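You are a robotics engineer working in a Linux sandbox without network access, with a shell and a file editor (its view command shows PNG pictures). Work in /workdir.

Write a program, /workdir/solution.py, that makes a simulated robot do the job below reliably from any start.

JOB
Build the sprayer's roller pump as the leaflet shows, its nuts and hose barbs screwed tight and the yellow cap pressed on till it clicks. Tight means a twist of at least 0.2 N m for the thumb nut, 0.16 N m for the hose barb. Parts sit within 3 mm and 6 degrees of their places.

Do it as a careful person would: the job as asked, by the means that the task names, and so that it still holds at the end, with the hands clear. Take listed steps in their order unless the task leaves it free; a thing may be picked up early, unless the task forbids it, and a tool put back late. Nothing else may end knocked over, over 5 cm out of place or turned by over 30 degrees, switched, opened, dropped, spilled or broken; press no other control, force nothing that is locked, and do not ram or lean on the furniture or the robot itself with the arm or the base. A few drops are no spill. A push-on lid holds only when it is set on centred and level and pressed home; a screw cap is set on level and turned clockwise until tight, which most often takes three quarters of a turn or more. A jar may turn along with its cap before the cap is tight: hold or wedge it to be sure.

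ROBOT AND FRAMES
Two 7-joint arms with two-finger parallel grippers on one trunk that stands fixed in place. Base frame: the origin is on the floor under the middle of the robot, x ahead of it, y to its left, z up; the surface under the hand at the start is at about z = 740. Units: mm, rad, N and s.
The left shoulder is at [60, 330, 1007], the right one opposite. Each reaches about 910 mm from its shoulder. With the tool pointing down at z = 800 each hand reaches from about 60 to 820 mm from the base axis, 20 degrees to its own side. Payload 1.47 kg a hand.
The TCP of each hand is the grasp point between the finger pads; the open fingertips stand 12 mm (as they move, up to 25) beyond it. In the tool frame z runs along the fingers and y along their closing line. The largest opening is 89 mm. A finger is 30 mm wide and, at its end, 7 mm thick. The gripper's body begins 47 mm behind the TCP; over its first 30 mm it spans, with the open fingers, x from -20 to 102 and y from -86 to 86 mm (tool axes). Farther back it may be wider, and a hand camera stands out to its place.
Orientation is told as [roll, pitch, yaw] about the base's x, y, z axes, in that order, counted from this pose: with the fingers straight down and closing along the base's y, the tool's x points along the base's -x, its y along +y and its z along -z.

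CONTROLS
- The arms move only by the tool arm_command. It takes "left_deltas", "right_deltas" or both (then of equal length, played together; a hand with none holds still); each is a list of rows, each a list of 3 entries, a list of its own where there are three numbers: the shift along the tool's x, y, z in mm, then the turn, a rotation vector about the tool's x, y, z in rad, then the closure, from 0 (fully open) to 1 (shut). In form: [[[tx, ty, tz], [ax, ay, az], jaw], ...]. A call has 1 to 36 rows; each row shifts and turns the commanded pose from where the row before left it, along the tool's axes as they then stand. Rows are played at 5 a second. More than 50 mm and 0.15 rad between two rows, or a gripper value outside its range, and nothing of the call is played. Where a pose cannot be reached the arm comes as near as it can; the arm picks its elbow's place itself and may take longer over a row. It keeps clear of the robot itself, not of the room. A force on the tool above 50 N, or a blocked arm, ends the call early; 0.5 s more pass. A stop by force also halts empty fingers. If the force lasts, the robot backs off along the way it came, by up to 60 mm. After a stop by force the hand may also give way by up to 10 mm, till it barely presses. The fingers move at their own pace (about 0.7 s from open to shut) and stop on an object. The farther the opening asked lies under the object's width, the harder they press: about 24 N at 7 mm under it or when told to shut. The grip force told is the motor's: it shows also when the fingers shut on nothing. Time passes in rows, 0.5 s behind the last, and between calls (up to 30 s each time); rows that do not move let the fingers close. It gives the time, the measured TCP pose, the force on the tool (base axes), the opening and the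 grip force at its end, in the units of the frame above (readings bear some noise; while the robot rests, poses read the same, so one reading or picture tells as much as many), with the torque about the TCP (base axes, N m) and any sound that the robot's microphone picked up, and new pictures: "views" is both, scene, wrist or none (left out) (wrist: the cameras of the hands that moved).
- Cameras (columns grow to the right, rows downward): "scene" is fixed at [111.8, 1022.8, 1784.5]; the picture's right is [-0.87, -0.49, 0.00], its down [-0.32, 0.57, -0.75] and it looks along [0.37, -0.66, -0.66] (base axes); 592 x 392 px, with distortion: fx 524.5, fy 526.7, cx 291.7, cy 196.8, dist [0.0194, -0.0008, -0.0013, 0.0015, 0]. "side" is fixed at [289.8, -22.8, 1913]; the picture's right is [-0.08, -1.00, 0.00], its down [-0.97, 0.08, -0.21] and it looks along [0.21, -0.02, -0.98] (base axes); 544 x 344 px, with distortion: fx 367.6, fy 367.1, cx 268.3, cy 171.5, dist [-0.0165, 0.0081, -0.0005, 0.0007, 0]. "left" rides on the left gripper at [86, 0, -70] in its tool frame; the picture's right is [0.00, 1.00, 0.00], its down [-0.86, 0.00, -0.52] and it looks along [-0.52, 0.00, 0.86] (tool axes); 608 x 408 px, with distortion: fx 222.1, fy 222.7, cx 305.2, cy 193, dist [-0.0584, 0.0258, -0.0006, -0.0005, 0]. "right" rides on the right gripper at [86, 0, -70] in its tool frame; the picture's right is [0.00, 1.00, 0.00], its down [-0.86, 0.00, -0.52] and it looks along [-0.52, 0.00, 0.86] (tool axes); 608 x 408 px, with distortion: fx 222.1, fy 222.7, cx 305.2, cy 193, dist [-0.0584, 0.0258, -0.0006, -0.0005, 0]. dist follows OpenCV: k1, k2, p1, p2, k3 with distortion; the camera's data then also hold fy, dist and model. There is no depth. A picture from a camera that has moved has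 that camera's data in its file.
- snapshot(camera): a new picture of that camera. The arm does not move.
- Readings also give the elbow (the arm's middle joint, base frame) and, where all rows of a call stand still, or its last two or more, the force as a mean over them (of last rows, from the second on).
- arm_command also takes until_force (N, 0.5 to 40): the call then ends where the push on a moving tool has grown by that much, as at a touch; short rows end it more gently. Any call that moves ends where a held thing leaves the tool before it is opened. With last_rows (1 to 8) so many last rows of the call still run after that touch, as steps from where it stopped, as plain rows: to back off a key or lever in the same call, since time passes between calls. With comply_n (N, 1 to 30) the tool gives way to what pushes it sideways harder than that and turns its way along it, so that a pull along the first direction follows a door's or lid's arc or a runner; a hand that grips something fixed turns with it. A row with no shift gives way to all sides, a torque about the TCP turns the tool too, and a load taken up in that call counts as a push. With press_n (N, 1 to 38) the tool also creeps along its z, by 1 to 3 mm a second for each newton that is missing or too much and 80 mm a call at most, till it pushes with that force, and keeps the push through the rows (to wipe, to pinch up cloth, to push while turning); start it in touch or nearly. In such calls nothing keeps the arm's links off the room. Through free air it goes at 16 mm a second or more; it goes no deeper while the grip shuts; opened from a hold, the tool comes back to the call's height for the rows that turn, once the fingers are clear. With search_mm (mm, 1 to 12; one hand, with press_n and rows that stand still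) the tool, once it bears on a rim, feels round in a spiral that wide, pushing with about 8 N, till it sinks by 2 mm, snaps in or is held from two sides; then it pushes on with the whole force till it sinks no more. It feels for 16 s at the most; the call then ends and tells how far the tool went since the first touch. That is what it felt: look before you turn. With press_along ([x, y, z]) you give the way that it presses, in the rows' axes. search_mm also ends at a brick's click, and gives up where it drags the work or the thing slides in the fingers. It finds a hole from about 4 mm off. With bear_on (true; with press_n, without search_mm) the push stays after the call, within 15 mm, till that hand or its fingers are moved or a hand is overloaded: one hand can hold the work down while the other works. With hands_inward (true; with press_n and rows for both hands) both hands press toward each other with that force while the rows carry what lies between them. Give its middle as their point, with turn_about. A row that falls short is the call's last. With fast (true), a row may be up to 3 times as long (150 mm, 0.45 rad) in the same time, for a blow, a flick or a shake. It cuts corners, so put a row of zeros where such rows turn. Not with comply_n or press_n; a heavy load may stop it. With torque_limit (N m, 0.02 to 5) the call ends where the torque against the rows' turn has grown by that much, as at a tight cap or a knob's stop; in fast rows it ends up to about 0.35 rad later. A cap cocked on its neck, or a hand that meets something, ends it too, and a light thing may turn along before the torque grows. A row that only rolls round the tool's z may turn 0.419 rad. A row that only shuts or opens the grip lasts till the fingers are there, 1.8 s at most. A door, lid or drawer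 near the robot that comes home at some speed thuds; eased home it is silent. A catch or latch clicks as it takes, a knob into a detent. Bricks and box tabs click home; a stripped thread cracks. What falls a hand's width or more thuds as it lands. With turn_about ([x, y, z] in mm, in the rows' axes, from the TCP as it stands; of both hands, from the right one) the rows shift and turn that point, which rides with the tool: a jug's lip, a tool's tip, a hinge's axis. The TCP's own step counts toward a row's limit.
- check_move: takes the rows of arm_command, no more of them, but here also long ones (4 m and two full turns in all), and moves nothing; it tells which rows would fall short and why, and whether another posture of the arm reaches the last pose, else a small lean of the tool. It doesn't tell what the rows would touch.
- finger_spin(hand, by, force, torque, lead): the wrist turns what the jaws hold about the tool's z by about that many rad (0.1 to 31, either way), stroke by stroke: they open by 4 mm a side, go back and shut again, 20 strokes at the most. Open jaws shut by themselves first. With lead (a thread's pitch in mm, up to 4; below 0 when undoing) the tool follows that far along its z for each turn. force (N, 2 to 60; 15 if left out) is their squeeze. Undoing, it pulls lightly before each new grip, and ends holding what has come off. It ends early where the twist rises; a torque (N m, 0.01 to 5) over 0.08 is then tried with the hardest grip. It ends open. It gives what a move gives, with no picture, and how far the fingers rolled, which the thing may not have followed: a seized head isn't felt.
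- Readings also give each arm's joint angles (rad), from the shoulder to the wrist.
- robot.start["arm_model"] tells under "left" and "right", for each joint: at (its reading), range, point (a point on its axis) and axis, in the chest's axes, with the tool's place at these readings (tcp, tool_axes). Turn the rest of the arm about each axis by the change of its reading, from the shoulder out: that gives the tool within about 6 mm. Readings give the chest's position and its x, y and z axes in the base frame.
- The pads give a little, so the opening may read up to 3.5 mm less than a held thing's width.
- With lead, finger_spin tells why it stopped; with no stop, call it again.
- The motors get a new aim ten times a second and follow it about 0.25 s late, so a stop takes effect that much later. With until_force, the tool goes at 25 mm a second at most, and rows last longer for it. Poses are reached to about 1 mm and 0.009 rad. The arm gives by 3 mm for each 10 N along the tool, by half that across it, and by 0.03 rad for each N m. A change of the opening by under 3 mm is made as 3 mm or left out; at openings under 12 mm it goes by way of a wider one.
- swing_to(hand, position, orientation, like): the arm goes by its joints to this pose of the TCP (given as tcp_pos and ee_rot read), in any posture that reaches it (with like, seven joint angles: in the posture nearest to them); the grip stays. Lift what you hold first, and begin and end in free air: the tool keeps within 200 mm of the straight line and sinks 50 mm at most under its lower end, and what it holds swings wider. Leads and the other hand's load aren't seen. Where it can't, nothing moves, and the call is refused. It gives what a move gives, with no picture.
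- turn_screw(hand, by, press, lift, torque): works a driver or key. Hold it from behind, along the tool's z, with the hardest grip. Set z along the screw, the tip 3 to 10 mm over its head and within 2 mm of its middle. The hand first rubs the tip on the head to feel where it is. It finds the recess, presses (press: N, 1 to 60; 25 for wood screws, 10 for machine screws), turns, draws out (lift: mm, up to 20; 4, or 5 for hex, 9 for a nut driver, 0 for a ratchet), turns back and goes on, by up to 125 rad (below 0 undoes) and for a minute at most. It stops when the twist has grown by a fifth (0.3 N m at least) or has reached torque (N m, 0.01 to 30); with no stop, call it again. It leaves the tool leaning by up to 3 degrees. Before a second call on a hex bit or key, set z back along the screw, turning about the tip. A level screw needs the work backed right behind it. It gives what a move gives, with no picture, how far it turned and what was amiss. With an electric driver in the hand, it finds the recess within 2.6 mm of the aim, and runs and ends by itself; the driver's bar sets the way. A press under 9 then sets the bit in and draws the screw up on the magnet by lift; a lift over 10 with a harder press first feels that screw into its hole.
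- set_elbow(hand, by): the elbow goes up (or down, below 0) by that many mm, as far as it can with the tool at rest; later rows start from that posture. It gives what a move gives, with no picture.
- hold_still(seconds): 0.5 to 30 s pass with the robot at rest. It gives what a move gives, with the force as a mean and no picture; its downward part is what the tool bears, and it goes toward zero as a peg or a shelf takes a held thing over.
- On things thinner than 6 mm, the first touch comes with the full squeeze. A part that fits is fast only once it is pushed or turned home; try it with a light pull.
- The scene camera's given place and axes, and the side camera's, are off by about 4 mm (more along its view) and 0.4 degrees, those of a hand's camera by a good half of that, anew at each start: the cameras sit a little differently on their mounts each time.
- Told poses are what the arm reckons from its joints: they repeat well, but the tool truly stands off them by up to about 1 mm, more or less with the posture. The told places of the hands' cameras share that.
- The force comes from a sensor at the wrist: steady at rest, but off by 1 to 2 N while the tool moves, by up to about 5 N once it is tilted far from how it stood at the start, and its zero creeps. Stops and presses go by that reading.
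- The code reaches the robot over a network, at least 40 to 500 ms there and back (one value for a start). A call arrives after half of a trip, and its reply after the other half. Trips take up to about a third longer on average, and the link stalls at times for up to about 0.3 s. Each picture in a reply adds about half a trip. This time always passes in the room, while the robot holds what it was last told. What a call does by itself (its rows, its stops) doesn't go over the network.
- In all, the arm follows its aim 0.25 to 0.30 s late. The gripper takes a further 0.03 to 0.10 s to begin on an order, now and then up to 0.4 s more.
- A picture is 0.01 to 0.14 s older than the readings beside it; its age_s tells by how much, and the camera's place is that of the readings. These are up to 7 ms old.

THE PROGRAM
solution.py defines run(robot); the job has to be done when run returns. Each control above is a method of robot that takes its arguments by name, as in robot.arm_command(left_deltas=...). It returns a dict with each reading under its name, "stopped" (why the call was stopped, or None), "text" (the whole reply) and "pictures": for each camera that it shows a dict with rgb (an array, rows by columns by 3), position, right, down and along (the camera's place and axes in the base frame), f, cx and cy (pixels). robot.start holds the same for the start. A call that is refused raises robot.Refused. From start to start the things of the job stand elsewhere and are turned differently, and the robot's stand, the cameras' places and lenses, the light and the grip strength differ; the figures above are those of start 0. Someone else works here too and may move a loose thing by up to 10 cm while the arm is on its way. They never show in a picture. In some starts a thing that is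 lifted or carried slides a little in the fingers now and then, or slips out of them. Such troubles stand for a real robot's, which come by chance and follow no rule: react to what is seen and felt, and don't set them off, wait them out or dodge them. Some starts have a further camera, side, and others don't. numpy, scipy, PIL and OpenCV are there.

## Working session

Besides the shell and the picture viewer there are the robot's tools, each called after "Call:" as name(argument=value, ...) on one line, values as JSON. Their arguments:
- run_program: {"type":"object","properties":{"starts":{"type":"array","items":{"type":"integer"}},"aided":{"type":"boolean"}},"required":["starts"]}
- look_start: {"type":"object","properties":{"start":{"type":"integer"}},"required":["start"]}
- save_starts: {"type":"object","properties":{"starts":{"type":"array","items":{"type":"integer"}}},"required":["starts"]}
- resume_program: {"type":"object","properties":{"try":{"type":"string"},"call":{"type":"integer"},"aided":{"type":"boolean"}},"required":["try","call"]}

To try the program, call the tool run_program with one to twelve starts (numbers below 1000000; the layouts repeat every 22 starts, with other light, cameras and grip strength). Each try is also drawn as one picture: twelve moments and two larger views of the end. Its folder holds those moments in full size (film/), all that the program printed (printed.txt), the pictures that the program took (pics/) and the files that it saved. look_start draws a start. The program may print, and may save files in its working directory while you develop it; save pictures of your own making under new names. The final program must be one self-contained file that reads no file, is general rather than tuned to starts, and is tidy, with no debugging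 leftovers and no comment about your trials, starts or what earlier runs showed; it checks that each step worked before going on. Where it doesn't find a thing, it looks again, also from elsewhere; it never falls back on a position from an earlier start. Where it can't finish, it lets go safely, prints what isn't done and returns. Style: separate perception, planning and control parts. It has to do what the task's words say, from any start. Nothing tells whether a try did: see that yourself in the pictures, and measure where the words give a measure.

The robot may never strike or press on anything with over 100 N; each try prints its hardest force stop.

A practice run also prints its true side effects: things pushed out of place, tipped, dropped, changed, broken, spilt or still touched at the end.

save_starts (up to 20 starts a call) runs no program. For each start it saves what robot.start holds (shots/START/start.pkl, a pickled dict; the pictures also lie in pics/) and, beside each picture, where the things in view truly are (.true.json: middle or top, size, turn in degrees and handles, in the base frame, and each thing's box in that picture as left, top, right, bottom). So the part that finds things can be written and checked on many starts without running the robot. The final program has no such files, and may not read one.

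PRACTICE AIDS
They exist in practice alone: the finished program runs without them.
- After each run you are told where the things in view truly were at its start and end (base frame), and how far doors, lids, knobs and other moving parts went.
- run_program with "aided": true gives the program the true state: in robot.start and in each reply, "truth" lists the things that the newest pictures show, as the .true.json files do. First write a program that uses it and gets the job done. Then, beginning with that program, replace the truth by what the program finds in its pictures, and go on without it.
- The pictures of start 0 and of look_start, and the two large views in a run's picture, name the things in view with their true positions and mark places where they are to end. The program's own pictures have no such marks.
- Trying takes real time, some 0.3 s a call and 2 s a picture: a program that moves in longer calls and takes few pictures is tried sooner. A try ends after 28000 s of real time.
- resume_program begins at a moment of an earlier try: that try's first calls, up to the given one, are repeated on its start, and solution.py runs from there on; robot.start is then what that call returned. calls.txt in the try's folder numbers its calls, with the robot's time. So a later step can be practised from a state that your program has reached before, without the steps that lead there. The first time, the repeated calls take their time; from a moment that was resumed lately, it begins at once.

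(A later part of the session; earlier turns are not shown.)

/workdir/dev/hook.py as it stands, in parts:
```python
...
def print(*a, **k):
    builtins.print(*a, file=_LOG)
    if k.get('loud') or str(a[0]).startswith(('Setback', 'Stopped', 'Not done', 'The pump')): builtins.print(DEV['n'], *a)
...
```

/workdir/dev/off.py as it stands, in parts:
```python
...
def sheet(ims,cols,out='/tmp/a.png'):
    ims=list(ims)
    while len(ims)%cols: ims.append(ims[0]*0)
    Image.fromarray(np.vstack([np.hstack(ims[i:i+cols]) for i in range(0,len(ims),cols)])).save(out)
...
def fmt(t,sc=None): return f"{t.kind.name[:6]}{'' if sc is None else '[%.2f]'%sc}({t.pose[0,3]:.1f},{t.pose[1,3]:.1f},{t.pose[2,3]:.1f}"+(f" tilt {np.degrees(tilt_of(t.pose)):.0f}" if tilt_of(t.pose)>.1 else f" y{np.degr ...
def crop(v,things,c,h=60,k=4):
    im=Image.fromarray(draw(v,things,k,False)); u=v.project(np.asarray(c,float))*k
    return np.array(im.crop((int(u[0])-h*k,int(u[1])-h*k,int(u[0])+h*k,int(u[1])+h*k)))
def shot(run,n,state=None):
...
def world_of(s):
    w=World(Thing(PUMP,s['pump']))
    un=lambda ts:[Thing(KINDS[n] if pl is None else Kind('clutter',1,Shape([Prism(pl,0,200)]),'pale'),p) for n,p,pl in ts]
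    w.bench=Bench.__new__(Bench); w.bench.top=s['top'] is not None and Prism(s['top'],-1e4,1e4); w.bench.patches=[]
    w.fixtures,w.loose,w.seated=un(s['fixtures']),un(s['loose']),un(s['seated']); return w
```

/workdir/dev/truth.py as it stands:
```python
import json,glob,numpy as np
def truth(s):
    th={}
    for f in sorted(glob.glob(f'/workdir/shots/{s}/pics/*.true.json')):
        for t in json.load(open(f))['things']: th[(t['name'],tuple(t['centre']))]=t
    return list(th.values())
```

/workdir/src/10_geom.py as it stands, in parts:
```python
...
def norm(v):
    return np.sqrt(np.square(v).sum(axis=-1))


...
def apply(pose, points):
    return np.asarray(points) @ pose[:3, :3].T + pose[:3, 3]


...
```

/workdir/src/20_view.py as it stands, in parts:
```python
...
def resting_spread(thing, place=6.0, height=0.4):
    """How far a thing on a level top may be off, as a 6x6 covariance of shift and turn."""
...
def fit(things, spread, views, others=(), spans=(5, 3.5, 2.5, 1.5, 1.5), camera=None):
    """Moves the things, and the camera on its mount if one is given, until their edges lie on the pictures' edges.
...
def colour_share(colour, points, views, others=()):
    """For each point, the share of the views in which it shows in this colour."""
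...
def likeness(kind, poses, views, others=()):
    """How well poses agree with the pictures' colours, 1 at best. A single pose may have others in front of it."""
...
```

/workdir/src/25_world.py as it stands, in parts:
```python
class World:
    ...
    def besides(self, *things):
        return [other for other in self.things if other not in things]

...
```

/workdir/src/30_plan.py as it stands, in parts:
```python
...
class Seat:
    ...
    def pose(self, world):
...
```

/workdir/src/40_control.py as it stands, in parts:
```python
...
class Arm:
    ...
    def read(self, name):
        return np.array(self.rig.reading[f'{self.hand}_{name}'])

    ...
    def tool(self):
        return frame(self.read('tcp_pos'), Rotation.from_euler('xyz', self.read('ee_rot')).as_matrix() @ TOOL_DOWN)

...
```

```bash
cd /workdir && cat src/40_control* src/45_hands* src/50_job*
```

```text
# ======================================================================================================================
# Control
# ======================================================================================================================

SIDES = {'left': 1, 'right': -1}
WIDEST = 89.0
SQUEEZE = 8.0
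CREEP = 3.2
GIVE = 0.6
WRIST_END = 2.75
STILL = (np.zeros(3), np.zeros(3))


class Setback(Exception):
    """A step did not work; the job may go on with another try."""


class Rig:
    """The robot, its two arms and its latest readings."""

    def __init__(self, robot):
        self.robot, self.reading, self.sounds = robot, robot.start, []
        chest = frame(robot.start['chest position'], np.transpose(robot.start['chest axes']))
        self.arms = {hand: Arm(self, hand, Kinematics(robot.start['arm_model'][hand], chest))
                     for hand in SIDES}

    def call(self, control, **arguments):
        try:
            reply = getattr(self.robot, control)(**arguments)
        except self.robot.Refused as refusal:
            raise Setback(f'{control} was refused: {refusal}') from None
        self.reading = {**self.reading, **reply}
        self.sounds += [reply['heard']] if reply.get('heard') else []
        return reply


class Arm:
    """An arm with its gripper and camera. aim is the commanded pose, from which the next rows count."""

    def __init__(self, rig, hand, kinematics):
        self.rig, self.hand, self.kinematics = rig, hand, kinematics
        self.camera = Camera(rig.reading['pictures'][hand], self.tool)
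        self.aim, self.opening = self.tool, WIDEST

    def read(self, name):
        return np.array(self.rig.reading[f'{self.hand}_{name}'])

    @property
    def tool(self):
        return frame(self.read('tcp_pos'), Rotation.from_euler('xyz', self.read('ee_rot')).as_matrix() @ TOOL_DOWN)

    @property
    def width(self):
        return float(self.read('width'))

    @property
    def tip_height(self):
        return self.tool[2, 3] - fingertip(self.width)

    def view(self, reply):
        return View(reply['pictures'][self.hand], self.camera, self.tool, self.width)

    def look(self):
        return self.view(self.rig.call('snapshot', camera=self.hand))

    def play(self, steps, **options):
        """Plays shifts and turns that are given in base axes. Returns the reply."""
        rows, aim = [], self.aim
        for shift, spin in steps:
            rows.append([(shift @ aim[:3, :3]).tolist(), (spin @ aim[:3, :3]).tolist(), 1 - self.opening / WIDEST])
            aim = shifted(turned(aim, spin), shift)
        reply = self.rig.call('arm_command', **{f'{self.hand}_deltas': rows}, **options)
        if reply['stopped']:
            aim = self.tool
        elif 'press_n' in options:
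            aim = self.tool @ frame(GIVE * options['press_n'] * Z)
        self.aim = aim
        return reply

    def correct_aim(self):
        """In free air the tool stands at its aim, but for a little scatter."""
        shift, spin = offset(self.aim, self.tool)
        share = 1.0 if norm(shift) > 1.4 or norm(spin) > 0.02 else 0.2
        self.aim = shifted(turned(self.aim, share * spin), share * shift)

    def head_for(self, goal, step, **options):
        """Moves the tool along a straight line. Returns the reply."""
        shift, spin = offset(self.aim, goal)
        count = int(np.clip(np.ceil(max(norm(shift) / step, norm(spin) / 0.12)), 1, 35))
        return self.play([(shift / count, spin / count)] * count + [STILL], **options)

    def check_arrival(self, goal, reply):
        if reply['stopped'] or norm(goal[:3, 3] - self.tool[:3, 3]) > 8:
            raise Setback(f"the {self.hand} arm did not get there: {reply['stopped'] or 'it fell short'}")

    def move(self, goal, step=25.0):
        reply = self.head_for(goal, step)
        self.correct_aim()
        self.check_arrival(goal, reply)

    def rise(self, height, step=15.0):
        """Goes straight up by that much, or as far as the arm reaches."""
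        goals = [shifted(self.tool, part * Z) for part in np.linspace(height, min(height, 10), 9)]
        fine = self.kinematics.solve(goals)[1]
        self.move(goals[int(fine.argmax()) if fine.any() else -1], step)

    def swing(self, goal):
        posture, _ = self.kinematics.solve(goal)
        orientation = Rotation.from_matrix(goal[:3, :3] @ TOOL_DOWN).as_euler('xyz')
        reply = self.rig.call('swing_to', hand=self.hand, position=goal[:3, 3].tolist(),
                              orientation=orientation.tolist(), like=posture[0].tolist())
        self.aim = self.tool if reply['stopped'] else goal
        self.check_arrival(goal, reply)

    def feel(self, goal, force=4.0, step=4.0):
        """Moves toward the goal until the tool touches something. Returns how far short of the goal it stopped."""
        way = unit(goal[:3, 3] - self.tool[:3, 3])
        self.head_for(goal, step, until_force=force)
        return float(way @ (goal[:3, 3] - self.tool[:3, 3]))

    def press(self, distance, force):
        """Creeps along the tool, giving way sideways, for as long as it takes to go that far and bear on."""
        return self.play([STILL] * min(36, int(max(distance, 0) / CREEP) + 5), press_n=force, comply_n=1.5)

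    def feel_round(self, force):
        """Seeks the hole on whose rim the held part bears."""
        return self.play([STILL] * 2, press_n=force, search_mm=4)

    def wiggle(self, force):
        """Turns a little to and fro while pressing on."""
        spins = [share * 0.015 * self.aim[:3, 2] for share in [1] * 4 + [-1] * 8 + [1] * 4]
        return self.play([(np.zeros(3), spin) for spin in spins], press_n=force, comply_n=1.5)

    def open_to(self, opening):
        self.opening = float(np.clip(opening, 0, WIDEST))
        self.play([STILL])

    def grip(self, width):
        self.open_to(width - SQUEEZE)

    def holds(self, width):
        return -4.5 < self.width - width < 2

    def roll(self, angle, step=0.41, lead=0.0, **options):
        """Turns the tool about its z, clockwise if above 0, and follows a thread. Returns the reply."""
        count = int(np.clip(np.ceil(abs(angle) / step), 1, 36))
        spin = self.aim[:3, 2] * angle / count
        return self.play([(spin * lead / (2 * np.pi), spin)] * count, **options)

    def wrist_room(self, way):
        """How far the wrist lets the tool turn clockwise (way 1) or anticlockwise (way -1)."""
        sense = np.sign(self.kinematics.axes[6] @ self.kinematics.tool[:3, 2])
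        return WRIST_END - way * sense * self.read('joint angles')[6]

    @property
    def twist(self):
        """The torque with which the tool turns something clockwise."""
        return float(-self.read('wrist_torque') @ self.tool[:3, 2])


@dataclass
class Hold:
    """A part in the fingers: its pose in the tool frame, and its width between them."""
    thing: Thing
    in_tool: np.ndarray
    width: float

    def follow(self, tool):
        self.thing.pose = tool @ self.in_tool
        return self.thing

    def tool_for(self, pose):
        return pose @ inverse(self.in_tool)

    def seen(self, view, others, across, along, pitch):
        """The part as the view shows it, given how far it may have slid and tipped; and the share of edges borne out."""
        thing, axes = Thing(self.thing.kind, view.tool @ self.in_tool), block_diag(*[view.tool[:3, :3]] * 2)
        spread = axes @ np.diag([across, 0.3, along, 0.005, pitch, 0.03]) ** 2 @ axes.T
        return thing, fit([thing], spread, [view], others)


class Hands:
    """Moves the arms about the bench, one at work and the other parked, and takes and leaves parts."""

    def __init__(self, rig, world, planner):
        self.rig, self.world, self.planner = rig, world, planner
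        self.arm, self.hold = rig.arms['left'], None

    def park(self):
        side = SIDES[self.arm.hand]
        self.travel(tool_pose([330, side * 480, 1020], np.pi + side * (np.pi / 2 + 0.5)))

    def use(self, hand):
        if self.arm.hand != hand:
            self.park()
            self.arm = self.rig.arms[hand]
        return self.arm

    def travel(self, goal):
        """Takes the tool to a pose, or as near as it reaches, over everything in between."""
        arm = self.arm
        goal = arm.kinematics.within_reach(goal)
        load = apply(self.hold.in_tool, self.hold.thing.kind.shape.corners) if self.hold else None
        first, *poses = self.planner.way(arm.hand, arm.tool, arm.read('joint angles'), goal, arm.width, load)
        if norm(first[:3, 3] - arm.tool[:3, 3]) > 1:
            arm.move(first)
        for pose in poses:
            arm.swing(pose)
        if norm(goal[:3, 3] - arm.tool[:3, 3]) > 2:
            arm.move(goal)
        self.check_grip()

    def check_grip(self):
        if self.hold and not self.arm.holds(self.hold.width):
            raise Setback(f'the {self.hold.thing.kind.name} has left the fingers')

    def check_hold(self, view):
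        """Corrects the held part's place in the fingers from a view; it must not have slid."""
        hold = self.hold
        self.check_grip()
        thing, _ = hold.seen(view, self.world.things, 1.0, 0.2, 0.005)
        hold.in_tool = inverse(view.tool) @ thing.pose

    def pick(self, plan):
        arm, thing, grasp = self.use(plan.hand), plan.thing, plan.grasp
        from_middle, hover = grasp.tool[:3, 3] - thing.middle, shifted(grasp.tool, 60 * Z)
        self.travel(self.planner.lookout(arm.hand, thing, hover))
        arm.open_to(grasp.opening)
        facing = thing.axis
        if not self.world.confirm(thing, [arm.look()]):
            raise Setback(f'the {thing.kind.name} is not where it was')
        swivel = turn_onto(facing, thing.axis) if abs(facing[2]) < 0.95 else np.eye(3)
        goal = frame(thing.middle + swivel @ from_middle, swivel @ grasp.tool[:3, :3])
        if norm(offset(arm.tool, hover)[1]) > 0.1 or arm.tool[2, 3] > hover[2, 3] + 10:
            self.travel(shifted(goal, 60 * Z))
        tips = apply(goal, gripper_skin(round(grasp.opening))[0])[:, 2].min()
        arm.move(shifted(goal, (thing.corners[:, 2].max() + 8 - tips) * Z))
        if arm.feel(goal, step=5) > 2:
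            self.world.loose.remove(thing)
            raise Setback(f'the fingers touched something by the {thing.kind.name}')
        arm.grip(grasp.width)
        self.world.loose.remove(thing)
        if not grasp.width - 4.5 < arm.width < grasp.span + 2:
            arm.open_to(grasp.opening)
            raise Setback(f'the fingers missed the {thing.kind.name}')
        closing = arm.tool[:3, 1]
        centred = shifted(thing.pose, closing * (closing @ (arm.tool[:3, 3] - thing.middle)))
        self.hold = Hold(thing, inverse(arm.tool) @ centred, grasp.width if grasp.neat else arm.width + 1)
        arm.rise(30, 10)
        self.check_grip()

    def set_down(self, release):
        """Sets the held part on the table, with the tool at release or where the part touches before."""
        arm, hold = self.arm, self.hold
        goal = release @ hold.in_tool
        self.travel(shifted(release, 25 * Z))
        arm.feel(shifted(release, -3 * Z), 3, 2.5)
        self.check_grip()
        self.let_go(6)
        hold.thing.pose = shifted(goal, (TABLE - apply(goal, hold.thing.kind.shape.corners)[:, 2].min()) * Z)
        self.world.loose.append(hold.thing)
        arm.rise(50)

    def let_go(self, gap):
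        self.arm.open_to(self.hold.width + 2 * gap)
        self.hold = None

    def withdraw(self):
        """After a setback: goes up out of whatever the tool is in, and sets down what it still holds."""
        arm = self.arm
        if self.hold and not arm.holds(self.hold.width):
            self.let_go(3.5)
        if arm.tip_height < TABLE + SHAFT_TOP:
            arm.rise(55, 8)
        if self.hold:
            width = self.hold.width
            plan = self.planner.put_away(arm.hand, self.hold.follow(arm.tool), Grasp(arm.tool, width, width))
            if not plan:
                raise Setback(f'there is no room to set the {self.hold.thing.kind.name} down')
            self.planner.shun(plan)
            self.set_down(plan.release)


# ======================================================================================================================
# The job
# ======================================================================================================================

SURVEY = ((-220, 100), (-220, 380), (-50, 380), (110, 350), (110, 90), (-50, 130))
SURVEY_TURNS = (0.0, 0.7, -0.7)
PUSH = 8.0
MOVES_PER_PART = 16
SEARCHES = 4


def find_pump(rig):
    """Finds the pump body in the first pictures, or else from other places high over the bench."""
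    views = [arm.view(rig.robot.start) for arm in rig.arms.values()]
    lookouts = itertools.product((0.0, 0.8, -0.8), rig.arms.values())
    while not (found := [thing for score, thing in detect([PUMP], views, []) if score > DOUBTFUL]):
        facing, arm = next(lookouts, (None, None))
        if not arm:
            raise Setback('the pump body is not to be found')
        arm.swing(tool_pose([450, SIDES[arm.hand] * 250, 1080], facing, 0.5))
        views.append(arm.look())
    return found[0]


class Builder:
    """Builds the pump seat by seat, and looks and plans anew after each move."""

    def __init__(self, rig, pump):
        self.rig, self.world = rig, World(pump)
        self.planner = Planner(self.world, {hand: arm.kinematics for hand, arm in rig.arms.items()})
        self.hands = Hands(rig, self.world, self.planner)
        self.open_seats = list(SEATS)
        self.surveys, self.parts_known = 0, 0

    def look_round(self, arm):
        """Views of the arm's half of the bench, from other sides each time, and then close views of the pump."""
        pump, views = self.world.pump, []
        facing = SURVEY_TURNS[self.surveys % len(SURVEY_TURNS)] * SIDES[arm.hand]
        bearing = azimuth(pump.middle - arm.kinematics.shoulder)
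        poses = [tool_pose(pump.pose[:3, 3] + [x, SIDES[arm.hand] * y, 220], facing, 0.4) for x, y in SURVEY]
        poses += [tool_pose(pump.pose[:3, 3] + 160 * Z, bearing + (quarter + 2.5) * np.pi / 2) for quarter in range(4)]
        for pose in poses:
            self.hands.travel(pose)
            if arm.opening < WIDEST:
                arm.open_to(WIDEST)
            views.append(arm.look())
        if not self.surveys:
            pump.pose[2, 3] = TABLE
            spans = (7, 5, 4, 3, 2, 1.5, 1.5)
            fit([pump], resting_spread(pump, height=0.05), views[len(SURVEY):], spans=spans, camera=arm.camera)
            for view in views:
                view.remount()
        return views

    def survey(self):
        """Maps the bench anew. Where parts are lacking, it takes a closer look at what might be one of them."""
        world, hands = self.world, self.hands
        order = sorted(self.rig.arms, key=lambda hand: hand != hands.arm.hand, reverse=not self.surveys)
        views = [view for hand in order for view in self.look_round(hands.use(hand))]
        world.map_bench(views)
        self.surveys += 1
        kind = self.open_seats[0].kind
        for thing in [thing for thing in world.doubtful if thing.kind is kind][:3]:
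            if world.lacking(kind):
                arm = hands.use(min(order, key=lambda hand: norm(thing.middle - self.planner.arms[hand].shoulder)))
                hands.travel(self.planner.lookout(arm.hand, thing))
                views.append(arm.look())
                world.add_found([kind], views, world.loose)
        for seat in [seat for seat in self.open_seats if seat.kind is kind and seat.rim]:
            if world.lacking(kind) and self.shows_in_seat(seat, views):
                self.mark_seated(seat, seat.pose(world))
        self.parts_known = len(world.seated + world.loose)

    def shows_in_seat(self, seat, views):
        thing = Thing(seat.kind, seat.pose(self.world))
        close = best_views(apply(thing.pose, seat.kind.height * Z), views, self.world.things, 3) or views
        return self.world.shows_top(thing, 0.36 * GRIPS[seat.kind].width, close)

    def mark_seated(self, seat, pose):
        self.world.seated.append(Thing(seat.kind, pose))
        self.open_seats.remove(seat)

    def advance(self):
        """Makes one move toward filling the next seats."""
        world, kind = self.world, self.open_seats[0].kind
        things = [thing for thing in world.loose if thing.kind is kind]
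        if not things or len(world.seated + world.loose) < self.parts_known:
            self.survey()
            return
        plan = self.planner.plan(things, [seat for seat in self.open_seats if seat.kind is kind], self.hands.arm.hand)
        if not plan:
            self.survey()
            raise Setback(f'there is no way to fetch the {kind.name}')
        spin = azimuth(plan.goal[:3, 0]) - azimuth(world.pump.pose[:3, 0])
        try:
            self.hands.pick(plan)
            if plan.seat:
                self.insert(plan.seat, spin)
            else:
                self.hands.set_down(plan.release)
        except Setback:
            self.planner.shun(plan)
            raise

    def insert(self, seat, spin):
        """Brings the held part into its seat, turned by spin against the pump, and makes it fast."""
        hands, world = self.hands, self.world
        arm, hold = hands.arm, hands.hold

        def tool_at(height):
            return hold.tool_for(shifted(turned(seat.pose(world), Z * spin), (height - seat.height) * Z))

        def short():
            return arm.tool[2, 3] - tool_at(seat.release)[2, 3]

        hands.travel(tool_at(seat.entry + 45))
        for height in (8, 3):
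            view = arm.look()
            hands.check_hold(view)
            if world.locate_pump([view], [hold.follow(arm.tool)]) < 0.25:
                raise Setback('the pump does not show where it should')
            arm.move(tool_at(seat.entry + height))
        arm.press(short(), PUSH)
        for coax in (arm.feel_round, arm.wiggle):
            if short() > 2.5:
                coax(PUSH)
                arm.press(short(), PUSH)
        hands.check_grip()
        if short() > 2.5:
            raise Setback(f'the {seat.kind.name} does not go in')
        if seat.kind in THREADS:
            self.screw_in(seat, tool_at(seat.height)[2, 3])
        hands.let_go(3.5)
        self.press_home(seat, turned(seat.pose(world), Z * spin))

    def screw_in(self, seat, bottom):
        """Turns the held part stroke by stroke until it is tight; the tool is at the bottom height by then."""
        arm, thread = self.hands.arm, THREADS[seat.kind]
        place = np.append(seat.pose(self.world)[:2, 3], arm.tool[2, 3])
        strokes = int((place[2] - bottom + 3) * 2 * np.pi / thread.lead / WRIST_END / 1.8) + 4
        for stroke in range(strokes):
            room_before = arm.wrist_room(1)
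            step = 0.41 if place[2] - bottom > 2 + thread.lead else 0.16
            stopped = arm.roll(room_before, step, thread.lead * (stroke > 0), torque_limit=0.1)['stopped']
            place[2] = max(bottom, place[2] - (room_before - arm.wrist_room(1)) * thread.lead / (2 * np.pi))
            zero = self.grip_anew(place, 1)
            if stopped and self.tighten(thread, zero):
                if place[2] - bottom < 3.5:
                    return
                break
        for _ in range(stroke + 2):
            self.grip_anew(place, -1)
            arm.roll(-arm.wrist_room(-1), lead=thread.lead)
            place[2] = arm.tool[2, 3]
        raise Setback(f'the {seat.kind.name} does not screw in as it should')

    def grip_anew(self, place, way):
        """Lets go, winds the wrist back for a stroke one way, and grips again. Returns the twist read when open."""
        arm, width = self.hands.arm, self.hands.hold.width
        arm.open_to(width + 7)
        arm.move(frame(place, turn_onto(arm.aim[:3, 2], -Z) @ arm.aim[:3, :3]))
        arm.roll(-way * arm.wrist_room(-way))
        zero = arm.twist
        arm.grip(width)
        self.hands.check_grip()
        return zero

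    def tighten(self, thread, zero):
        """Turns on in small steps until the twist is well over what is asked. Returns whether it got tight."""
        arm, most = self.hands.arm, 0.0
        for _ in range(14):
            arm.roll(0.06)
            most = max(most, arm.twist - zero)
            if most > thread.tight + 0.05:
                break
        return most > thread.tight + 0.01

    def press_home(self, seat, pose):
        """Checks a part that was let go in its seat: by sight if it sinks in, and by pressing on its top."""
        arm, world = self.hands.arm, self.world
        arm.rise(world.pump.pose[2, 3] + seat.top + 30 - arm.tip_height)
        view = arm.look()
        if seat.rim and not self.shows_in_seat(seat, [view]):
            raise Setback(f'the {seat.kind.name} does not show in its seat')
        arm.open_to(19 if seat.kind in (PLATE, SEAL, BEARING) else 0)
        above = np.append(pose[:2, 3], world.pump.pose[2, 3] + seat.top + fingertip(arm.width) + 10)
        arm.move(frame(above, turn_onto(arm.aim[:3, 2], -Z) @ arm.aim[:3, :3]))
        arm.press(12, PUSH)
        excess = arm.tip_height - world.pump.pose[2, 3] - seat.top
        clicked = seat.kind is not CAP or (excess > -3 and self.press_till_click())
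        arm.rise(30)
        if excess < -3:
            raise Setback(f'the {seat.kind.name} is not in its seat')
        if excess > 2.5 or not clicked:
            world.loose.append(Thing(seat.kind, shifted(pose, excess * Z)))
            raise Setback(f'the {seat.kind.name} is not home')
        self.mark_seated(seat, pose)
        if seat.kind in (ROTOR, PLATE):
            world.locate_pump([view])

    def press_till_click(self):
        """Presses ever harder on what the fingers bear on, and eases off. Returns whether it clicked."""
        arm = self.hands.arm

        def clicked():
            return any(word in sound for sound in self.rig.sounds for word in ('snap', 'click'))

        for force in (18, 28, 38):
            if not clicked():
                arm.press(0, force)
        for _ in range(3):
            if not clicked():
                arm.head_for(shifted(arm.aim, -2.5 * Z), 2.5)
        arm.press(0, 2)
        return clicked()

    def build(self):
        """Works on until every seat is filled, or until many moves in a row have filled none."""
        moves, left = 0, len(self.open_seats)
        while self.open_seats and moves < MOVES_PER_PART:
            self.rig.sounds.clear()
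            try:
                self.advance()
            except Setback as setback:
                print(f'Setback: {setback}.')
                self.recover()
            moves, left = (moves + 1 if left == len(self.open_seats) else 0), len(self.open_seats)

    def recover(self):
        for _ in range(4):
            try:
                self.hands.withdraw()
                return
            except Setback as setback:
                print(f'Setback: {setback}.')
        raise Setback('the hand cannot be got clear')


def run(robot):
    rig, open_seats = Rig(robot), SEATS
    try:
        builder = Builder(rig, find_pump(rig))
        open_seats = builder.open_seats
        builder.build()
        builder.hands.park()
    except Setback as setback:
        print(f'Stopped: {setback}.')
    if open_seats:
        print('Not done:', ', '.join(f'{seat.kind.name} {seat.index + 1}' for seat in open_seats))
    else:
        print('The pump is built.')
```

```bash
cd /workdir && cat dev/off.py dev/see.py; grep -n -E "# A|Setback" runs/018_start22/log.txt | cut -c1-200 | head -60
```

```text
import sys,pickle,glob,time
sys.path.insert(0,'/workdir/dev')
for f in sorted(glob.glob('/workdir/src/*.py')): exec(compile(open(f).read(),f,'exec'))
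from truth import truth
from PIL import Image
np.set_printoptions(precision=2,suppress=True,linewidth=160)
def tool_of(r,h): return frame(r[h+'_tcp_pos'],Rotation.from_euler('xyz',r[h+'_ee_rot']).as_matrix()@TOOL_DOWN)
def load(run):
    cams={}; V=[]
    for p in pickle.load(open(f'/workdir/runs/{run}/shots.pkl','rb')):
        if p['cam'] not in cams: cams[p['cam']]=Camera(p,tool_of(p['read'],p['cam']))
        v=View(p,cams[p['cam']],tool_of(p['read'],p['cam']),p['read'][p['cam']+'_width']); v.rgb=np.clip(v.image,0,255).astype(np.uint8); v.tag=p.get('tag'); v.hand=p['cam']; V.append(v)
    return V,cams
def draw(v,things,sc=2,label=True):
    im=cv2.resize(v.rgb,None,fx=sc,fy=sc,interpolation=cv2.INTER_CUBIC)
    for t in things:
        P,_=outline(t,v,things)
        if len(P):
            uv=v.project(P)
            for u in uv: cv2.circle(im,tuple(int(a) for a in (u+.5)*sc-.5),1 if sc>2 else 0,(0,255,255) if t.kind.colour!='pale' else (255,0,255),-1)
            if label: cv2.putText(im,t.kind.name[:6],tuple(int(a) for a in uv.min(0)*sc),0,0.35,(255,255,255))
    return im
def sheet(ims,cols,out='/tmp/a.png'):
    ims=list(ims)
    while len(ims)%cols: ims.append(ims[0]*0)
    Image.fromarray(np.vstack([np.hstack(ims[i:i+cols]) for i in range(0,len(ims),cols)])).save(out)
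PAL={'table':(0,90,0),'pale':(255,255,255),'yellow':(255,255,0),'dark':(60,60,200),'wood':(255,150,80),'brown':(120,60,0),'red':(255,0,0)}
def classes(v):
    im=np.zeros_like(v.rgb); im[v.clear]=(255,0,255)
    for k,c in PAL.items(): im[v.mask(k)]=c
    return im
STARTS=(0,3,5,6,8,10,14,15,19,21)
NAMES={'slotted rotor':ROTOR,'pump roller':ROLLER,'end plate':PLATE,'shaft seal':SEAL,'pump bearing':BEARING,'thumb nut':NUT}
def true_things(s):
    out=[]
    for t in truth(s):
        k=NAMES[t['name']]; c=np.array(t['centre']); 
        th=Thing(k,frame(c-Z*k.height/2,turn(Z*np.radians(t['yaw'])+(Z*np.pi/4 if k is PLATE else 0)*0))); th.tilt=t['tilt']; th.c=c; out.append(th)
    return out
def fmt(t,sc=None): return f"{t.kind.name[:6]}{'' if sc is None else '[%.2f]'%sc}({t.pose[0,3]:.1f},{t.pose[1,3]:.1f},{t.pose[2,3]:.1f}"+(f" tilt {np.degrees(tilt_of(t.pose)):.0f}" if tilt_of(t.pose)>.1 else f" y{np.degrees(wrap(azimuth(t.pose[:3,0]),t.kind.period)):.1f}" if t.kind.period else '')+")"
def crop(v,things,c,h=60,k=4):
    im=Image.fromarray(draw(v,things,k,False)); u=v.project(np.asarray(c,float))*k
    return np.array(im.crop((int(u[0])-h*k,int(u[1])-h*k,int(u[0])+h*k,int(u[1])+h*k)))
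def shot(run,n,state=None):
    import os
    p=pickle.load(open(f'/workdir/runs/{run}/shot{n}.pkl','rb'))
    if 'png' in p: p['rgb']=cv2.imdecode(p['png'],1)
    ns=sorted(int(f.split('state')[-1][:-4]) for f in glob.glob(f'/workdir/runs/{run}/state*.pkl'))
    st=p.get('st') or pickle.load(open(f'/workdir/runs/{run}/state{state or max([k for k in ns if k<n] or ns[:1])}.pkl','rb'))
    h=p['cam']; c=Camera(p,np.eye(4)); _,_,c.mount,c.gain=st['arms'][h]
    v=View(p,c,tool_of(p['read'],h),p['read'][h+'_width']); v.rgb=np.clip(v.image,0,255).astype(np.uint8); v.p=p; v.st=st; v.hand=h
    return v
KINDS={k.name:k for k in PARTS+(PUMP,ROLLER_RACK,ROTOR_BLOCK,TENT)}
def world_of(s):
    w=World(Thing(PUMP,s['pump']))
    un=lambda ts:[Thing(KINDS[n] if pl is None else Kind('clutter',1,Shape([Prism(pl,0,200)]),'pale'),p) for n,p,pl in ts]
    w.bench=Bench.__new__(Bench); w.bench.top=s['top'] is not None and Prism(s['top'],-1e4,1e4); w.bench.patches=[]
    w.fixtures,w.loose,w.seated=un(s['fixtures']),un(s['loose']),un(s['seated']); return w
exec(open('/workdir/dev/off.py').read())
def shots(run): return sorted(int(f.split('shot')[-1][:-4]) for f in glob.glob(f'/workdir/runs/{run}/shot*.pkl'))
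def around(run,c,upto=1e9,since=0,count=6,h=45,k=4):
    V=[shot(run,n) for n in shots(run) if since<=n<=upto]; c=np.array(c,float)
    V=sorted([v for v in V if v.sees(c[None])[0]],key=lambda v:norm(v.eye-c))[:count]
    ims=[]
    for v in V:
        im=crop(v,world_of(v.st).things,c,h,k).copy(); cv2.putText(im,str(v.p['tag']),(5,15),0,0.5,(255,255,255)); ims.append(im)
    return ims
29:   # A rotor(765.4,335.1,739.9 y19.9) 0.93 moved [ 0.48 -0.62  0.07] err [1.27 1.09 0.39] tilt 0 yaw -160.0
30:Setback: the rotor is not where it was.
60:   # A rotor(765.3,335.3,740.2 y19.9) 1.28 moved [ 0.27 -0.02  0.04] err [1.22 1.26 0.74] tilt 0 yaw -160.0
87:   # A roller(391.4,23.6,740.0) 0.95 moved [-0.05  0.05  0.09] err [ 0.42 -0.44 -0.03] tilt 0 yaw 70.0
88:Setback: the roller is not where it was.
120:   # A roller(407.0,-143.6,739.7) 1.14 moved [-0.87  0.04  0.09] err [-0.02 -0.57 -0.34] tilt 0 yaw -173.0
149:   # A roller(460.8,-339.8,740.3) 1.18 moved [0.36 0.23 0.05] err [-0.22  0.19  0.33] tilt 0 yaw 64.0
178:   # A roller(390.7,23.8,740.0) 1.54 moved [-0.79  0.34  0.05] err [-0.31 -0.2  -0.04] tilt 0 yaw 70.0
206:   # A roller(728.1,-377.7,740.0) 1.41 moved [ 0.34 -0.4   0.05] err [ 0.1   0.29 -0.  ] tilt 0 yaw 104.0
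235:   # A roller(747.5,-326.9,740.1) 0.71 moved [ 0.96 -0.06  0.03] err [0.44 0.16 0.08] tilt 0 yaw 88.0
236:Setback: the roller is not where it was.
267:   # A roller(746.5,-327.0,740.1) 1.48 moved [-0.02 -0.35  0.05] err [-0.56 -0.03  0.1 ] tilt 0 yaw 88.0
285:Setback: the roller does not show in its seat.
316:   # A roller(766.3,-270.7,739.7) 0.86 moved [ 0.46 -0.26  0.05] err [ 0.31  0.25 -0.28] tilt 0 yaw 100.0
317:Setback: the roller is not where it was.
357:   # A roller(766.1,-270.5,740.4) 1.18 moved [ 0.13 -0.55  0.04] err [0.06 0.49 0.4 ] tilt 0 yaw 100.0
376:Setback: the roller does not go in.
387:   # A roller(426.2,77.1,740.1) 1.34 moved [1.16 2.09 0.06] err [0.16 0.09 0.06] tilt 0 yaw -152.0
405:Setback: the roller does not go in.
416:   # A roller(424.8,77.9,740.1) 1.31 moved [-0.22  2.91  0.08] err [-0.22 -0.09  0.08] tilt 0 yaw -89.0
434:Setback: the roller does not go in.
445:   # A roller(423.5,108.4,740.1) 1.51 moved [-1.47 -1.57  0.06] err [-0.47 -0.57  0.06] tilt 0 yaw -34.0
463:Setback: the roller does not go in.
474:   # A roller(424.1,109.6,740.0) 1.38 moved [-0.89 -0.37  0.05] err [ 0.11 -0.37  0.05] tilt 0 yaw -86.0
492:Setback: the roller does not go in.
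495:Setback: the right arm did not get there: stopped (right hand): the held thing left the tool; the commanded pose is now the measured one.
534:   # A roller(751.1,20.6,740.0) 1.35 moved [ 1.08 -0.35  0.03] err [ 1.11 -0.35  0.04] tilt 0 yaw -135.0
549:   # A roller(424.1,75.5,740.1) 0.87 moved [-0.88  0.57  0.09] err [ 1.11 -0.43  0.11] tilt 0 yaw -135.0
550:Setback: the roller is not where it was.
580:   # A roller(423.3,75.8,739.9) 1.56 moved [-0.45  0.23  0.03] err [ 0.32 -0.24 -0.14] tilt 0 yaw -135.0
608:   # A roller(526.0,-281.1,749.2 tilt 89) 0.89 moved [ 1.4  -0.06  0.03] err [ 1.23 -0.03  0.44] tilt 90 yaw -82.0
609:Setback: the roller is not where it was.
639:   # A roller(526.3,-281.3,749.5 tilt 90) 1.33 moved [1.51 0.06 0.14] err [ 1.5  -0.29  0.6 ] tilt 90 yaw -82.0
646:Setback: swing_to was refused: it found no way there; nothing moved.
659:   # A roller(390.4,-207.0,740.0) 1.59 moved [ 0.44 -2.05  0.02] err [ 1.44 -1.05  0.02] tilt 0 yaw 11.0
687:   # A roller(333.8,75.8,750.0 tilt 91) 1.35 moved [-0.51 -0.17  0.05] err [ 0.76 -0.41 -0.15] tilt 90 yaw 90.0
704:   # A roller(320.8,75.8,784.1 tilt 180) 1.11 moved [0.82 0.09 0.06] err [ 0.81 -0.24  0.1 ] tilt 0 yaw -130.0
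719:   # A roller(320.9,75.0,784.1 tilt 180) 1.12 moved [0.55 0.29 0.09] err [0.84 0.02 0.13] tilt 0 yaw -130.0
734:   # A roller(320.2,75.1,784.1 tilt 180) 1.23 moved [0.17 0.24 0.08] err [0.32 0.14 0.12] tilt 0 yaw -130.0
749:   # A roller(320.4,74.7,784.1 tilt 180) 1.15 moved [ 0.18 -0.09  0.1 ] err [ 0.39 -0.35  0.1 ] tilt 0 yaw -130.0
764:   # A roller(320.0,75.2,784.1 tilt 180) 1.12 moved [0.13 0.03 0.09] err [1.   0.16 0.1 ] tilt 0 yaw -130.0
779:   # A roller(320.2,75.0,784.1 tilt 180) 1.11 moved [-0.08  0.29  0.1 ] err [0.19 0.02 0.1 ] tilt 0 yaw -129.0
794:   # A roller(320.7,74.8,784.1 tilt 180) 1.23 moved [ 0.71 -0.18  0.08] err [ 0.74 -0.21  0.08] tilt 0 yaw -127.0
809:   # A roller(320.6,74.9,784.1 tilt 180) 1.13 moved [ 0.57 -0.02  0.09] err [ 0.64 -0.09  0.09] tilt 0 yaw -127.0
824:   # A roller(320.3,75.2,784.1 tilt 180) 1.14 moved [0.43 0.04 0.1 ] err [1.3  0.17 0.1 ] tilt 0 yaw -127.0
839:   # A roller(320.4,74.4,784.1 tilt 180) 1.22 moved [ 0.14 -0.28  0.08] err [ 0.4  -0.55  0.08] tilt 0 yaw -127.0
854:   # A roller(320.5,74.5,784.1 tilt 180) 1.21 moved [ 0.16 -0.15  0.09] err [ 0.48 -0.48  0.09] tilt 0 yaw -127.0
869:   # A roller(320.4,74.9,784.1 tilt 180) 1.14 moved [0.31 0.   0.09] err [ 1.39 -0.08  0.09] tilt 0 yaw -126.0
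884:   # A roller(319.6,74.4,784.1 tilt 180) 1.24 moved [-0.41 -0.52  0.1 ] err [ 0.62 -0.56  0.1 ] tilt 0 yaw -126.0
899:   # A roller(320.7,75.1,784.1 tilt 180) 1.14 moved [0.35 0.42 0.09] err [0.69 0.08 0.11] tilt 0 yaw -126.0
914:   # A roller(320.5,74.6,784.1 tilt 180) 1.10 moved [ 0.22 -0.07  0.09] err [ 0.56 -0.41  0.11] tilt 0 yaw -126.0
```

```bash
cd /workdir && cat > /tmp/s.py <<'E'
exec(open('/workdir/dev/see.py').read())
ims=[]
for run,ns in (('018_start22',(45,113,256,365,604,673)),('018_start33',(45,158,229,301,470))):
  for n in ns:
    v=shot(run,n); w=world_of(v.st)
    t=min(w.loose,key=lambda t:norm((t.middle-v.tool[:3,3])[:2]))
    e=fit([t],resting_spread(t,3.0),[v],w.besides(t)); tall=[o for o in w.besides(t) if o.kind.height>50]
    parts=[round(float(colour_share(c,apply(t.pose,p)[None],[v],tall).mean()),2) for c,p,_ in t.kind.spots]
    print(run,n,fmt(t),round(e,2),likeness(t.kind,t.pose[None],[v],tall),parts,v.width, v.p.get('age_s'))
    ims.append(crop(v,[t],t.middle,60,3))
sheet(ims,4)
E
python /tmp/s.py
```

```text
018_start22 45 rotor(765.4,335.1,739.9 y19.9) 0.77 [0.16] [0.97, 0.44, 0.44] 28.8 0.022
018_start22 113 roller(391.4,23.6,740.0) 0.75 [0.19] [0.68, 0.54] 32.8 0.022
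018_start22 256 roller(747.5,-326.9,740.1) 0.62 [0.09] [0.56, 0.42] 32.8 0.049
018_start22 365 roller(766.3,-270.7,739.7) 0.71 [0.15] [0.61, 0.44] 32.8 0.032
018_start22 604 roller(424.1,75.5,740.1) 0.72 [0.15] [0.64, 0.53] 33.6 0.045
018_start22 673 roller(526.0,-281.1,749.2 tilt 89) 0.6 [0.29] [0.73, 0.51] 32.8 0.049
018_start33 45 rotor(408.5,55.9,739.4 y-9.8) 0.78 [0.11] [0.95, 0.49, 0.44] 28.8 0.019
018_start33 158 roller(650.6,-212.8,739.9) 0.68 [0.15] [0.59, 0.41] 32.8 0.031
018_start33 229 roller(651.2,-212.7,740.3) 0.7 [0.26] [0.69, 0.47] 32.8 0.018
018_start33 301 roller(664.8,-122.1,739.9) 0.69 [0.21] [0.66, 0.47] 32.8 0.038
018_start33 470 roller(669.9,-170.1,740.1) 0.74 [0.22] [0.64, 0.41] 33.6 0.043
```

View /tmp/a.png

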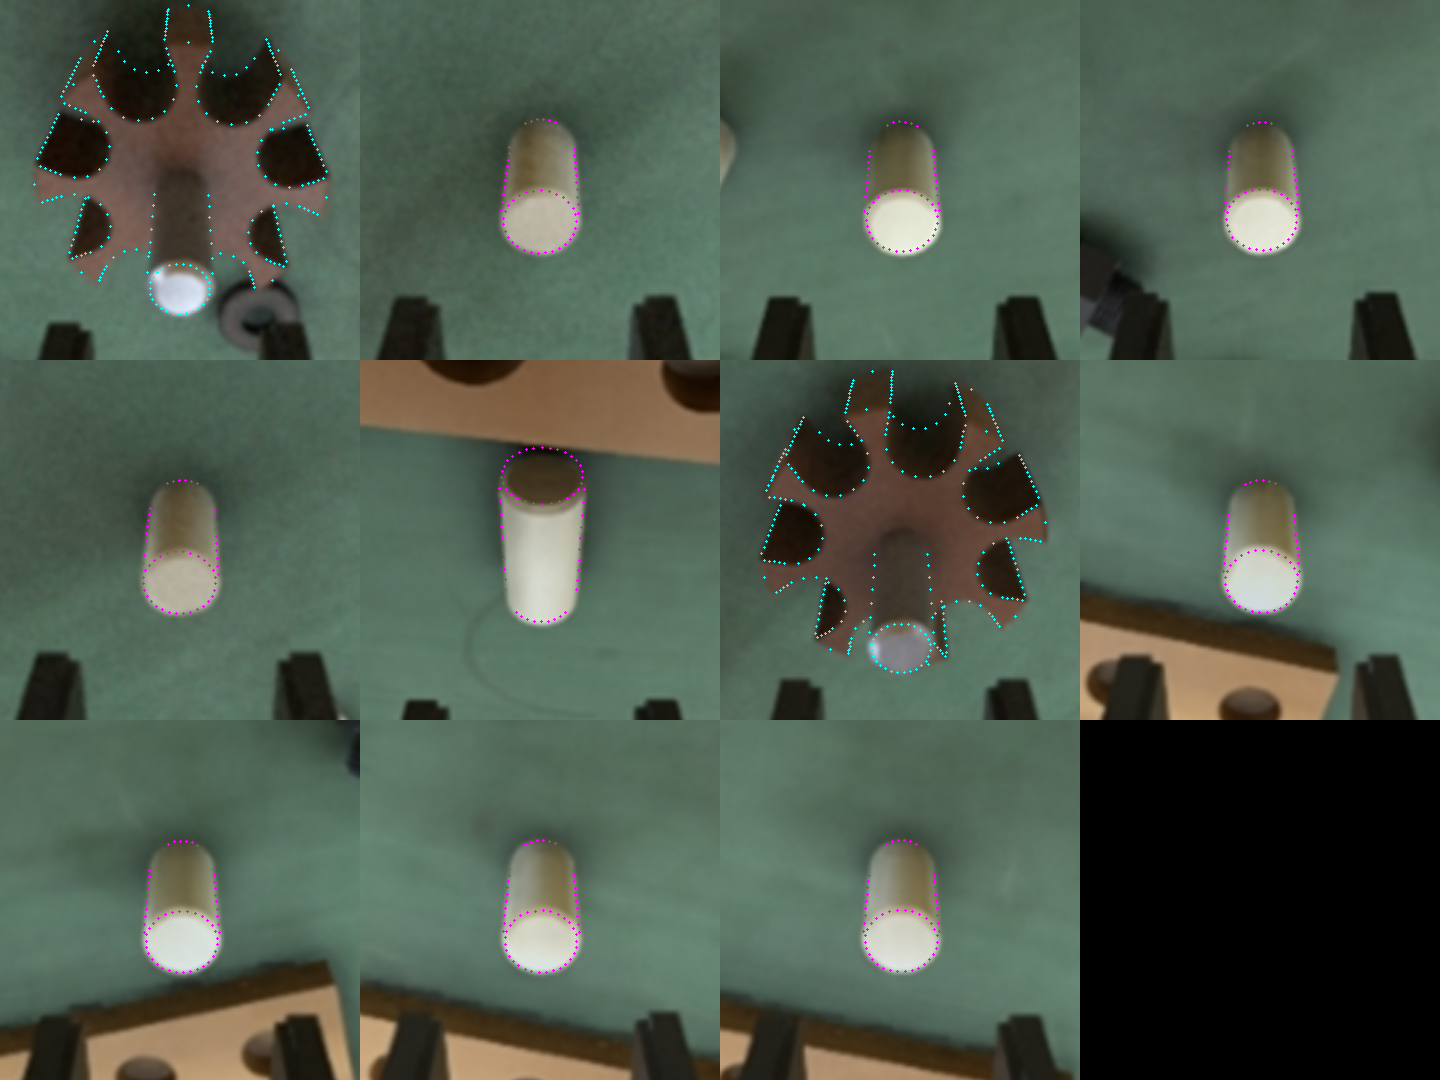

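```bash
cd /workdir && ls runs | tail -30 | tr '\n' ' '; for r in runs/01[0-8]*; do echo -n "$r:$(ls $r/shot*.pkl 2>/dev/null | wc -l) "; done; echo; grep -n -E "# top" runs/018_start*/log.txt | cut -c1-160 | head -40
```

```text
006_start19 006_start21 006_start3 006_start5 006_start6 006_start8 007_start14 008_start14 009_start14 010_start14 011_start14 012_start14 013_start14 014_start14 015_start14 016_start1 016_start11 016_start12 016_start13 016_start16 016_start17 016_start18 016_start2 016_start20 016_start4 016_start7 016_start9 017_start14 018_start22 018_start33 runs/010_start14:9 runs/011_start14:0 runs/012_start14:0 runs/013_start14:42 runs/014_start14:14 runs/015_start14:24 runs/016_start1:20 runs/016_start11:20 runs/016_start12:20 runs/016_start13:20 runs/016_start16:20 runs/016_start17:20 runs/016_start18:20 runs/016_start2:20 runs/016_start20:6 runs/016_start4:20 runs/016_start7:20 runs/016_start9:20 runs/017_start14:0 runs/018_start22:257 runs/018_start33:535 
runs/018_start22/log.txt:137:   # top roller(632.9,-0.7,770.4) 1.00 err [-0.09 -0.7   0.41] tilt 0 yaw -173.0
runs/018_start22/log.txt:166:   # top roller(623.7,23.1,770.6) 1.00 err [-0.28  0.08  0.56] tilt 0 yaw 87.0
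runs/018_start22/log.txt:194:   # top roller(599.9,33.1,770.6) 0.91 err [-0.15 -0.93  0.56] tilt 0 yaw 88.0
runs/018_start22/log.txt:223:   # top roller(576.1,23.4,770.6) 1.00 err [-0.91 -0.64  0.62] tilt 0 yaw 174.0
runs/018_start22/log.txt:284:   # top roller(566.3,-0.3,770.8) 0.50 err [ 4.26 -0.35  0.76] tilt 0 yaw 29.0
runs/018_start22/log.txt:348:   # top roller(566.3,-0.3,770.8) 0.67 err [ 4.26 -0.35  0.76] tilt 0 yaw 29.0
runs/018_start22/log.txt:349:   # top roller(576.2,-24.2,770.8) 0.00 err [ 14.18 -24.24   0.76] tilt 0 yaw 29.0
runs/018_start22/log.txt:350:   # top roller(600.1,-34.0,770.8) 0.00 err [-32.91 -34.01   0.76] tilt 0 yaw -173.0
runs/018_start22/log.txt:351:   # top roller(623.4,-23.6,770.8) 0.00 err [ -9.59 -23.62   0.76] tilt 0 yaw -173.0
runs/018_start22/log.txt:528:   # top roller(566.4,0.4,770.4) 1.00 err [ 0.36 -0.57  0.45] tilt 0 yaw 31.0
runs/018_start22/log.txt:596:   # top roller(575.2,-23.7,770.4) 0.79 err [ 0.21 -0.73  0.41] tilt 0 yaw 130.0
runs/018_start22/log.txt:675:   # top roller(599.8,-33.9,770.9) 1.00 err [-0.19  0.07  0.9 ] tilt 0 yaw 11.0
runs/018_start33/log.txt:102:   # top roller(575.7,123.6,770.4) 0.81 err [-1.28 -0.41  0.44] tilt 0 yaw 34.0
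runs/018_start33/log.txt:130:   # top roller(566.0,99.7,770.5) 0.95 err [ 1.99 -0.29  0.45] tilt 0 yaw -63.0
runs/018_start33/log.txt:191:   # top roller(623.5,123.2,770.6) 0.83 err [-0.47 -0.82  0.57] tilt 0 yaw 147.0
runs/018_start33/log.txt:253:   # top roller(576.1,75.8,770.4) 1.00 err [1.08 0.75 0.42] tilt 0 yaw -178.0
runs/018_start33/log.txt:313:   # top roller(600.0,66.1,770.5) 0.50 err [0.   1.12 0.49] tilt 0 yaw -125.0
runs/018_start33/log.txt:348:   # top roller(599.8,133.5,770.5) 0.00 err [22.81  9.52  0.49] tilt 0 yaw 34.0
runs/018_start33/log.txt:349:   # top roller(600.0,66.1,770.5) 1.00 err [0.   1.12 0.49] tilt 0 yaw -125.0
runs/018_start33/log.txt:387:   # top roller(600.0,133.5,770.6) 1.00 err [-0.01  0.55  0.64] tilt 0 yaw -108.0
runs/018_start33/log.txt:463:   # top roller(623.3,76.8,771.0) 1.00 err [-0.66 -1.23  1.04] tilt 0 yaw 132.0
runs/018_start33/log.txt:508:   # top roller(632.8,100.4,770.6) 1.00 err [-1.21 -0.56  0.61] tilt 0 yaw -34.0
runs/018_start33/log.txt:896:   # top seal(600.3,100.0,823.0) 0.89 err [ 0.3  -0.   -0.02] tilt 0 yaw -87.0
runs/018_start33/log.txt:941:   # top bearing(600.3,100.0,831.2) 0.23 err [-0.71 -0.03  0.68] tilt 0 yaw -177.0
runs/018_start33/log.txt:971:   # top bearing(600.3,100.0,831.2) 0.64 err [-0.71 -0.03  0.68] tilt 0 yaw -177.0
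runs/018_start33/log.txt:995:   # top bearing(600.3,100.0,831.2) 0.61 err [-0.71 -0.03  0.68] tilt 0 yaw -177.0
runs/018_start33/log.txt:1023:   # top bearing(600.3,100.0,831.2) 0.61 err [-0.71 -0.03  0.68] tilt 0 yaw -177.0
runs/018_start33/log.txt:1052:   # top bearing(600.3,100.0,831.2) 0.65 err [-0.71 -0.03  0.68] tilt 0 yaw -177.0
runs/018_start33/log.txt:1076:   # top bearing(600.3,100.0,831.2) 0.61 err [-0.71 -0.03  0.68] tilt 0 yaw -177.0
runs/018_start33/log.txt:1103:   # top bearing(600.3,100.0,831.2) 0.62 err [-0.71 -0.03  0.68] tilt 0 yaw -177.0
runs/018_start33/log.txt:1129:   # top bearing(600.3,100.0,831.2) 0.62 err [-0.71 -0.03  0.68] tilt 0 yaw -177.0
runs/018_start33/log.txt:1155:   # top bearing(600.3,100.0,831.2) 0.61 err [-0.71 -0.03  0.68] tilt 0 yaw -177.0
runs/018_start33/log.txt:1182:   # top bearing(600.3,100.0,831.2) 0.63 err [-0.71 -0.03  0.68] tilt 0 yaw -177.0
runs/018_start33/log.txt:1208:   # top bearing(600.3,100.0,831.2) 0.64 err [-0.71 -0.03  0.68] tilt 0 yaw -177.0
runs/018_start33/log.txt:1234:   # top bearing(600.3,100.0,831.2) 0.65 err [-0.71 -0.03  0.68] tilt 0 yaw -177.0
runs/018_start33/log.txt:1261:   # top bearing(600.3,100.0,831.2) 0.62 err [-0.71 -0.03  0.68] tilt 0 yaw -177.0
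runs/018_start33/log.txt:1287:   # top bearing(600.3,100.0,831.2) 0.67 err [-0.71 -0.03  0.68] tilt 0 yaw -177.0
runs/018_start33/log.txt:1314:   # top bearing(600.3,100.0,831.2) 0.62 err [-0.71 -0.03  0.68] tilt 0 yaw -177.0
```

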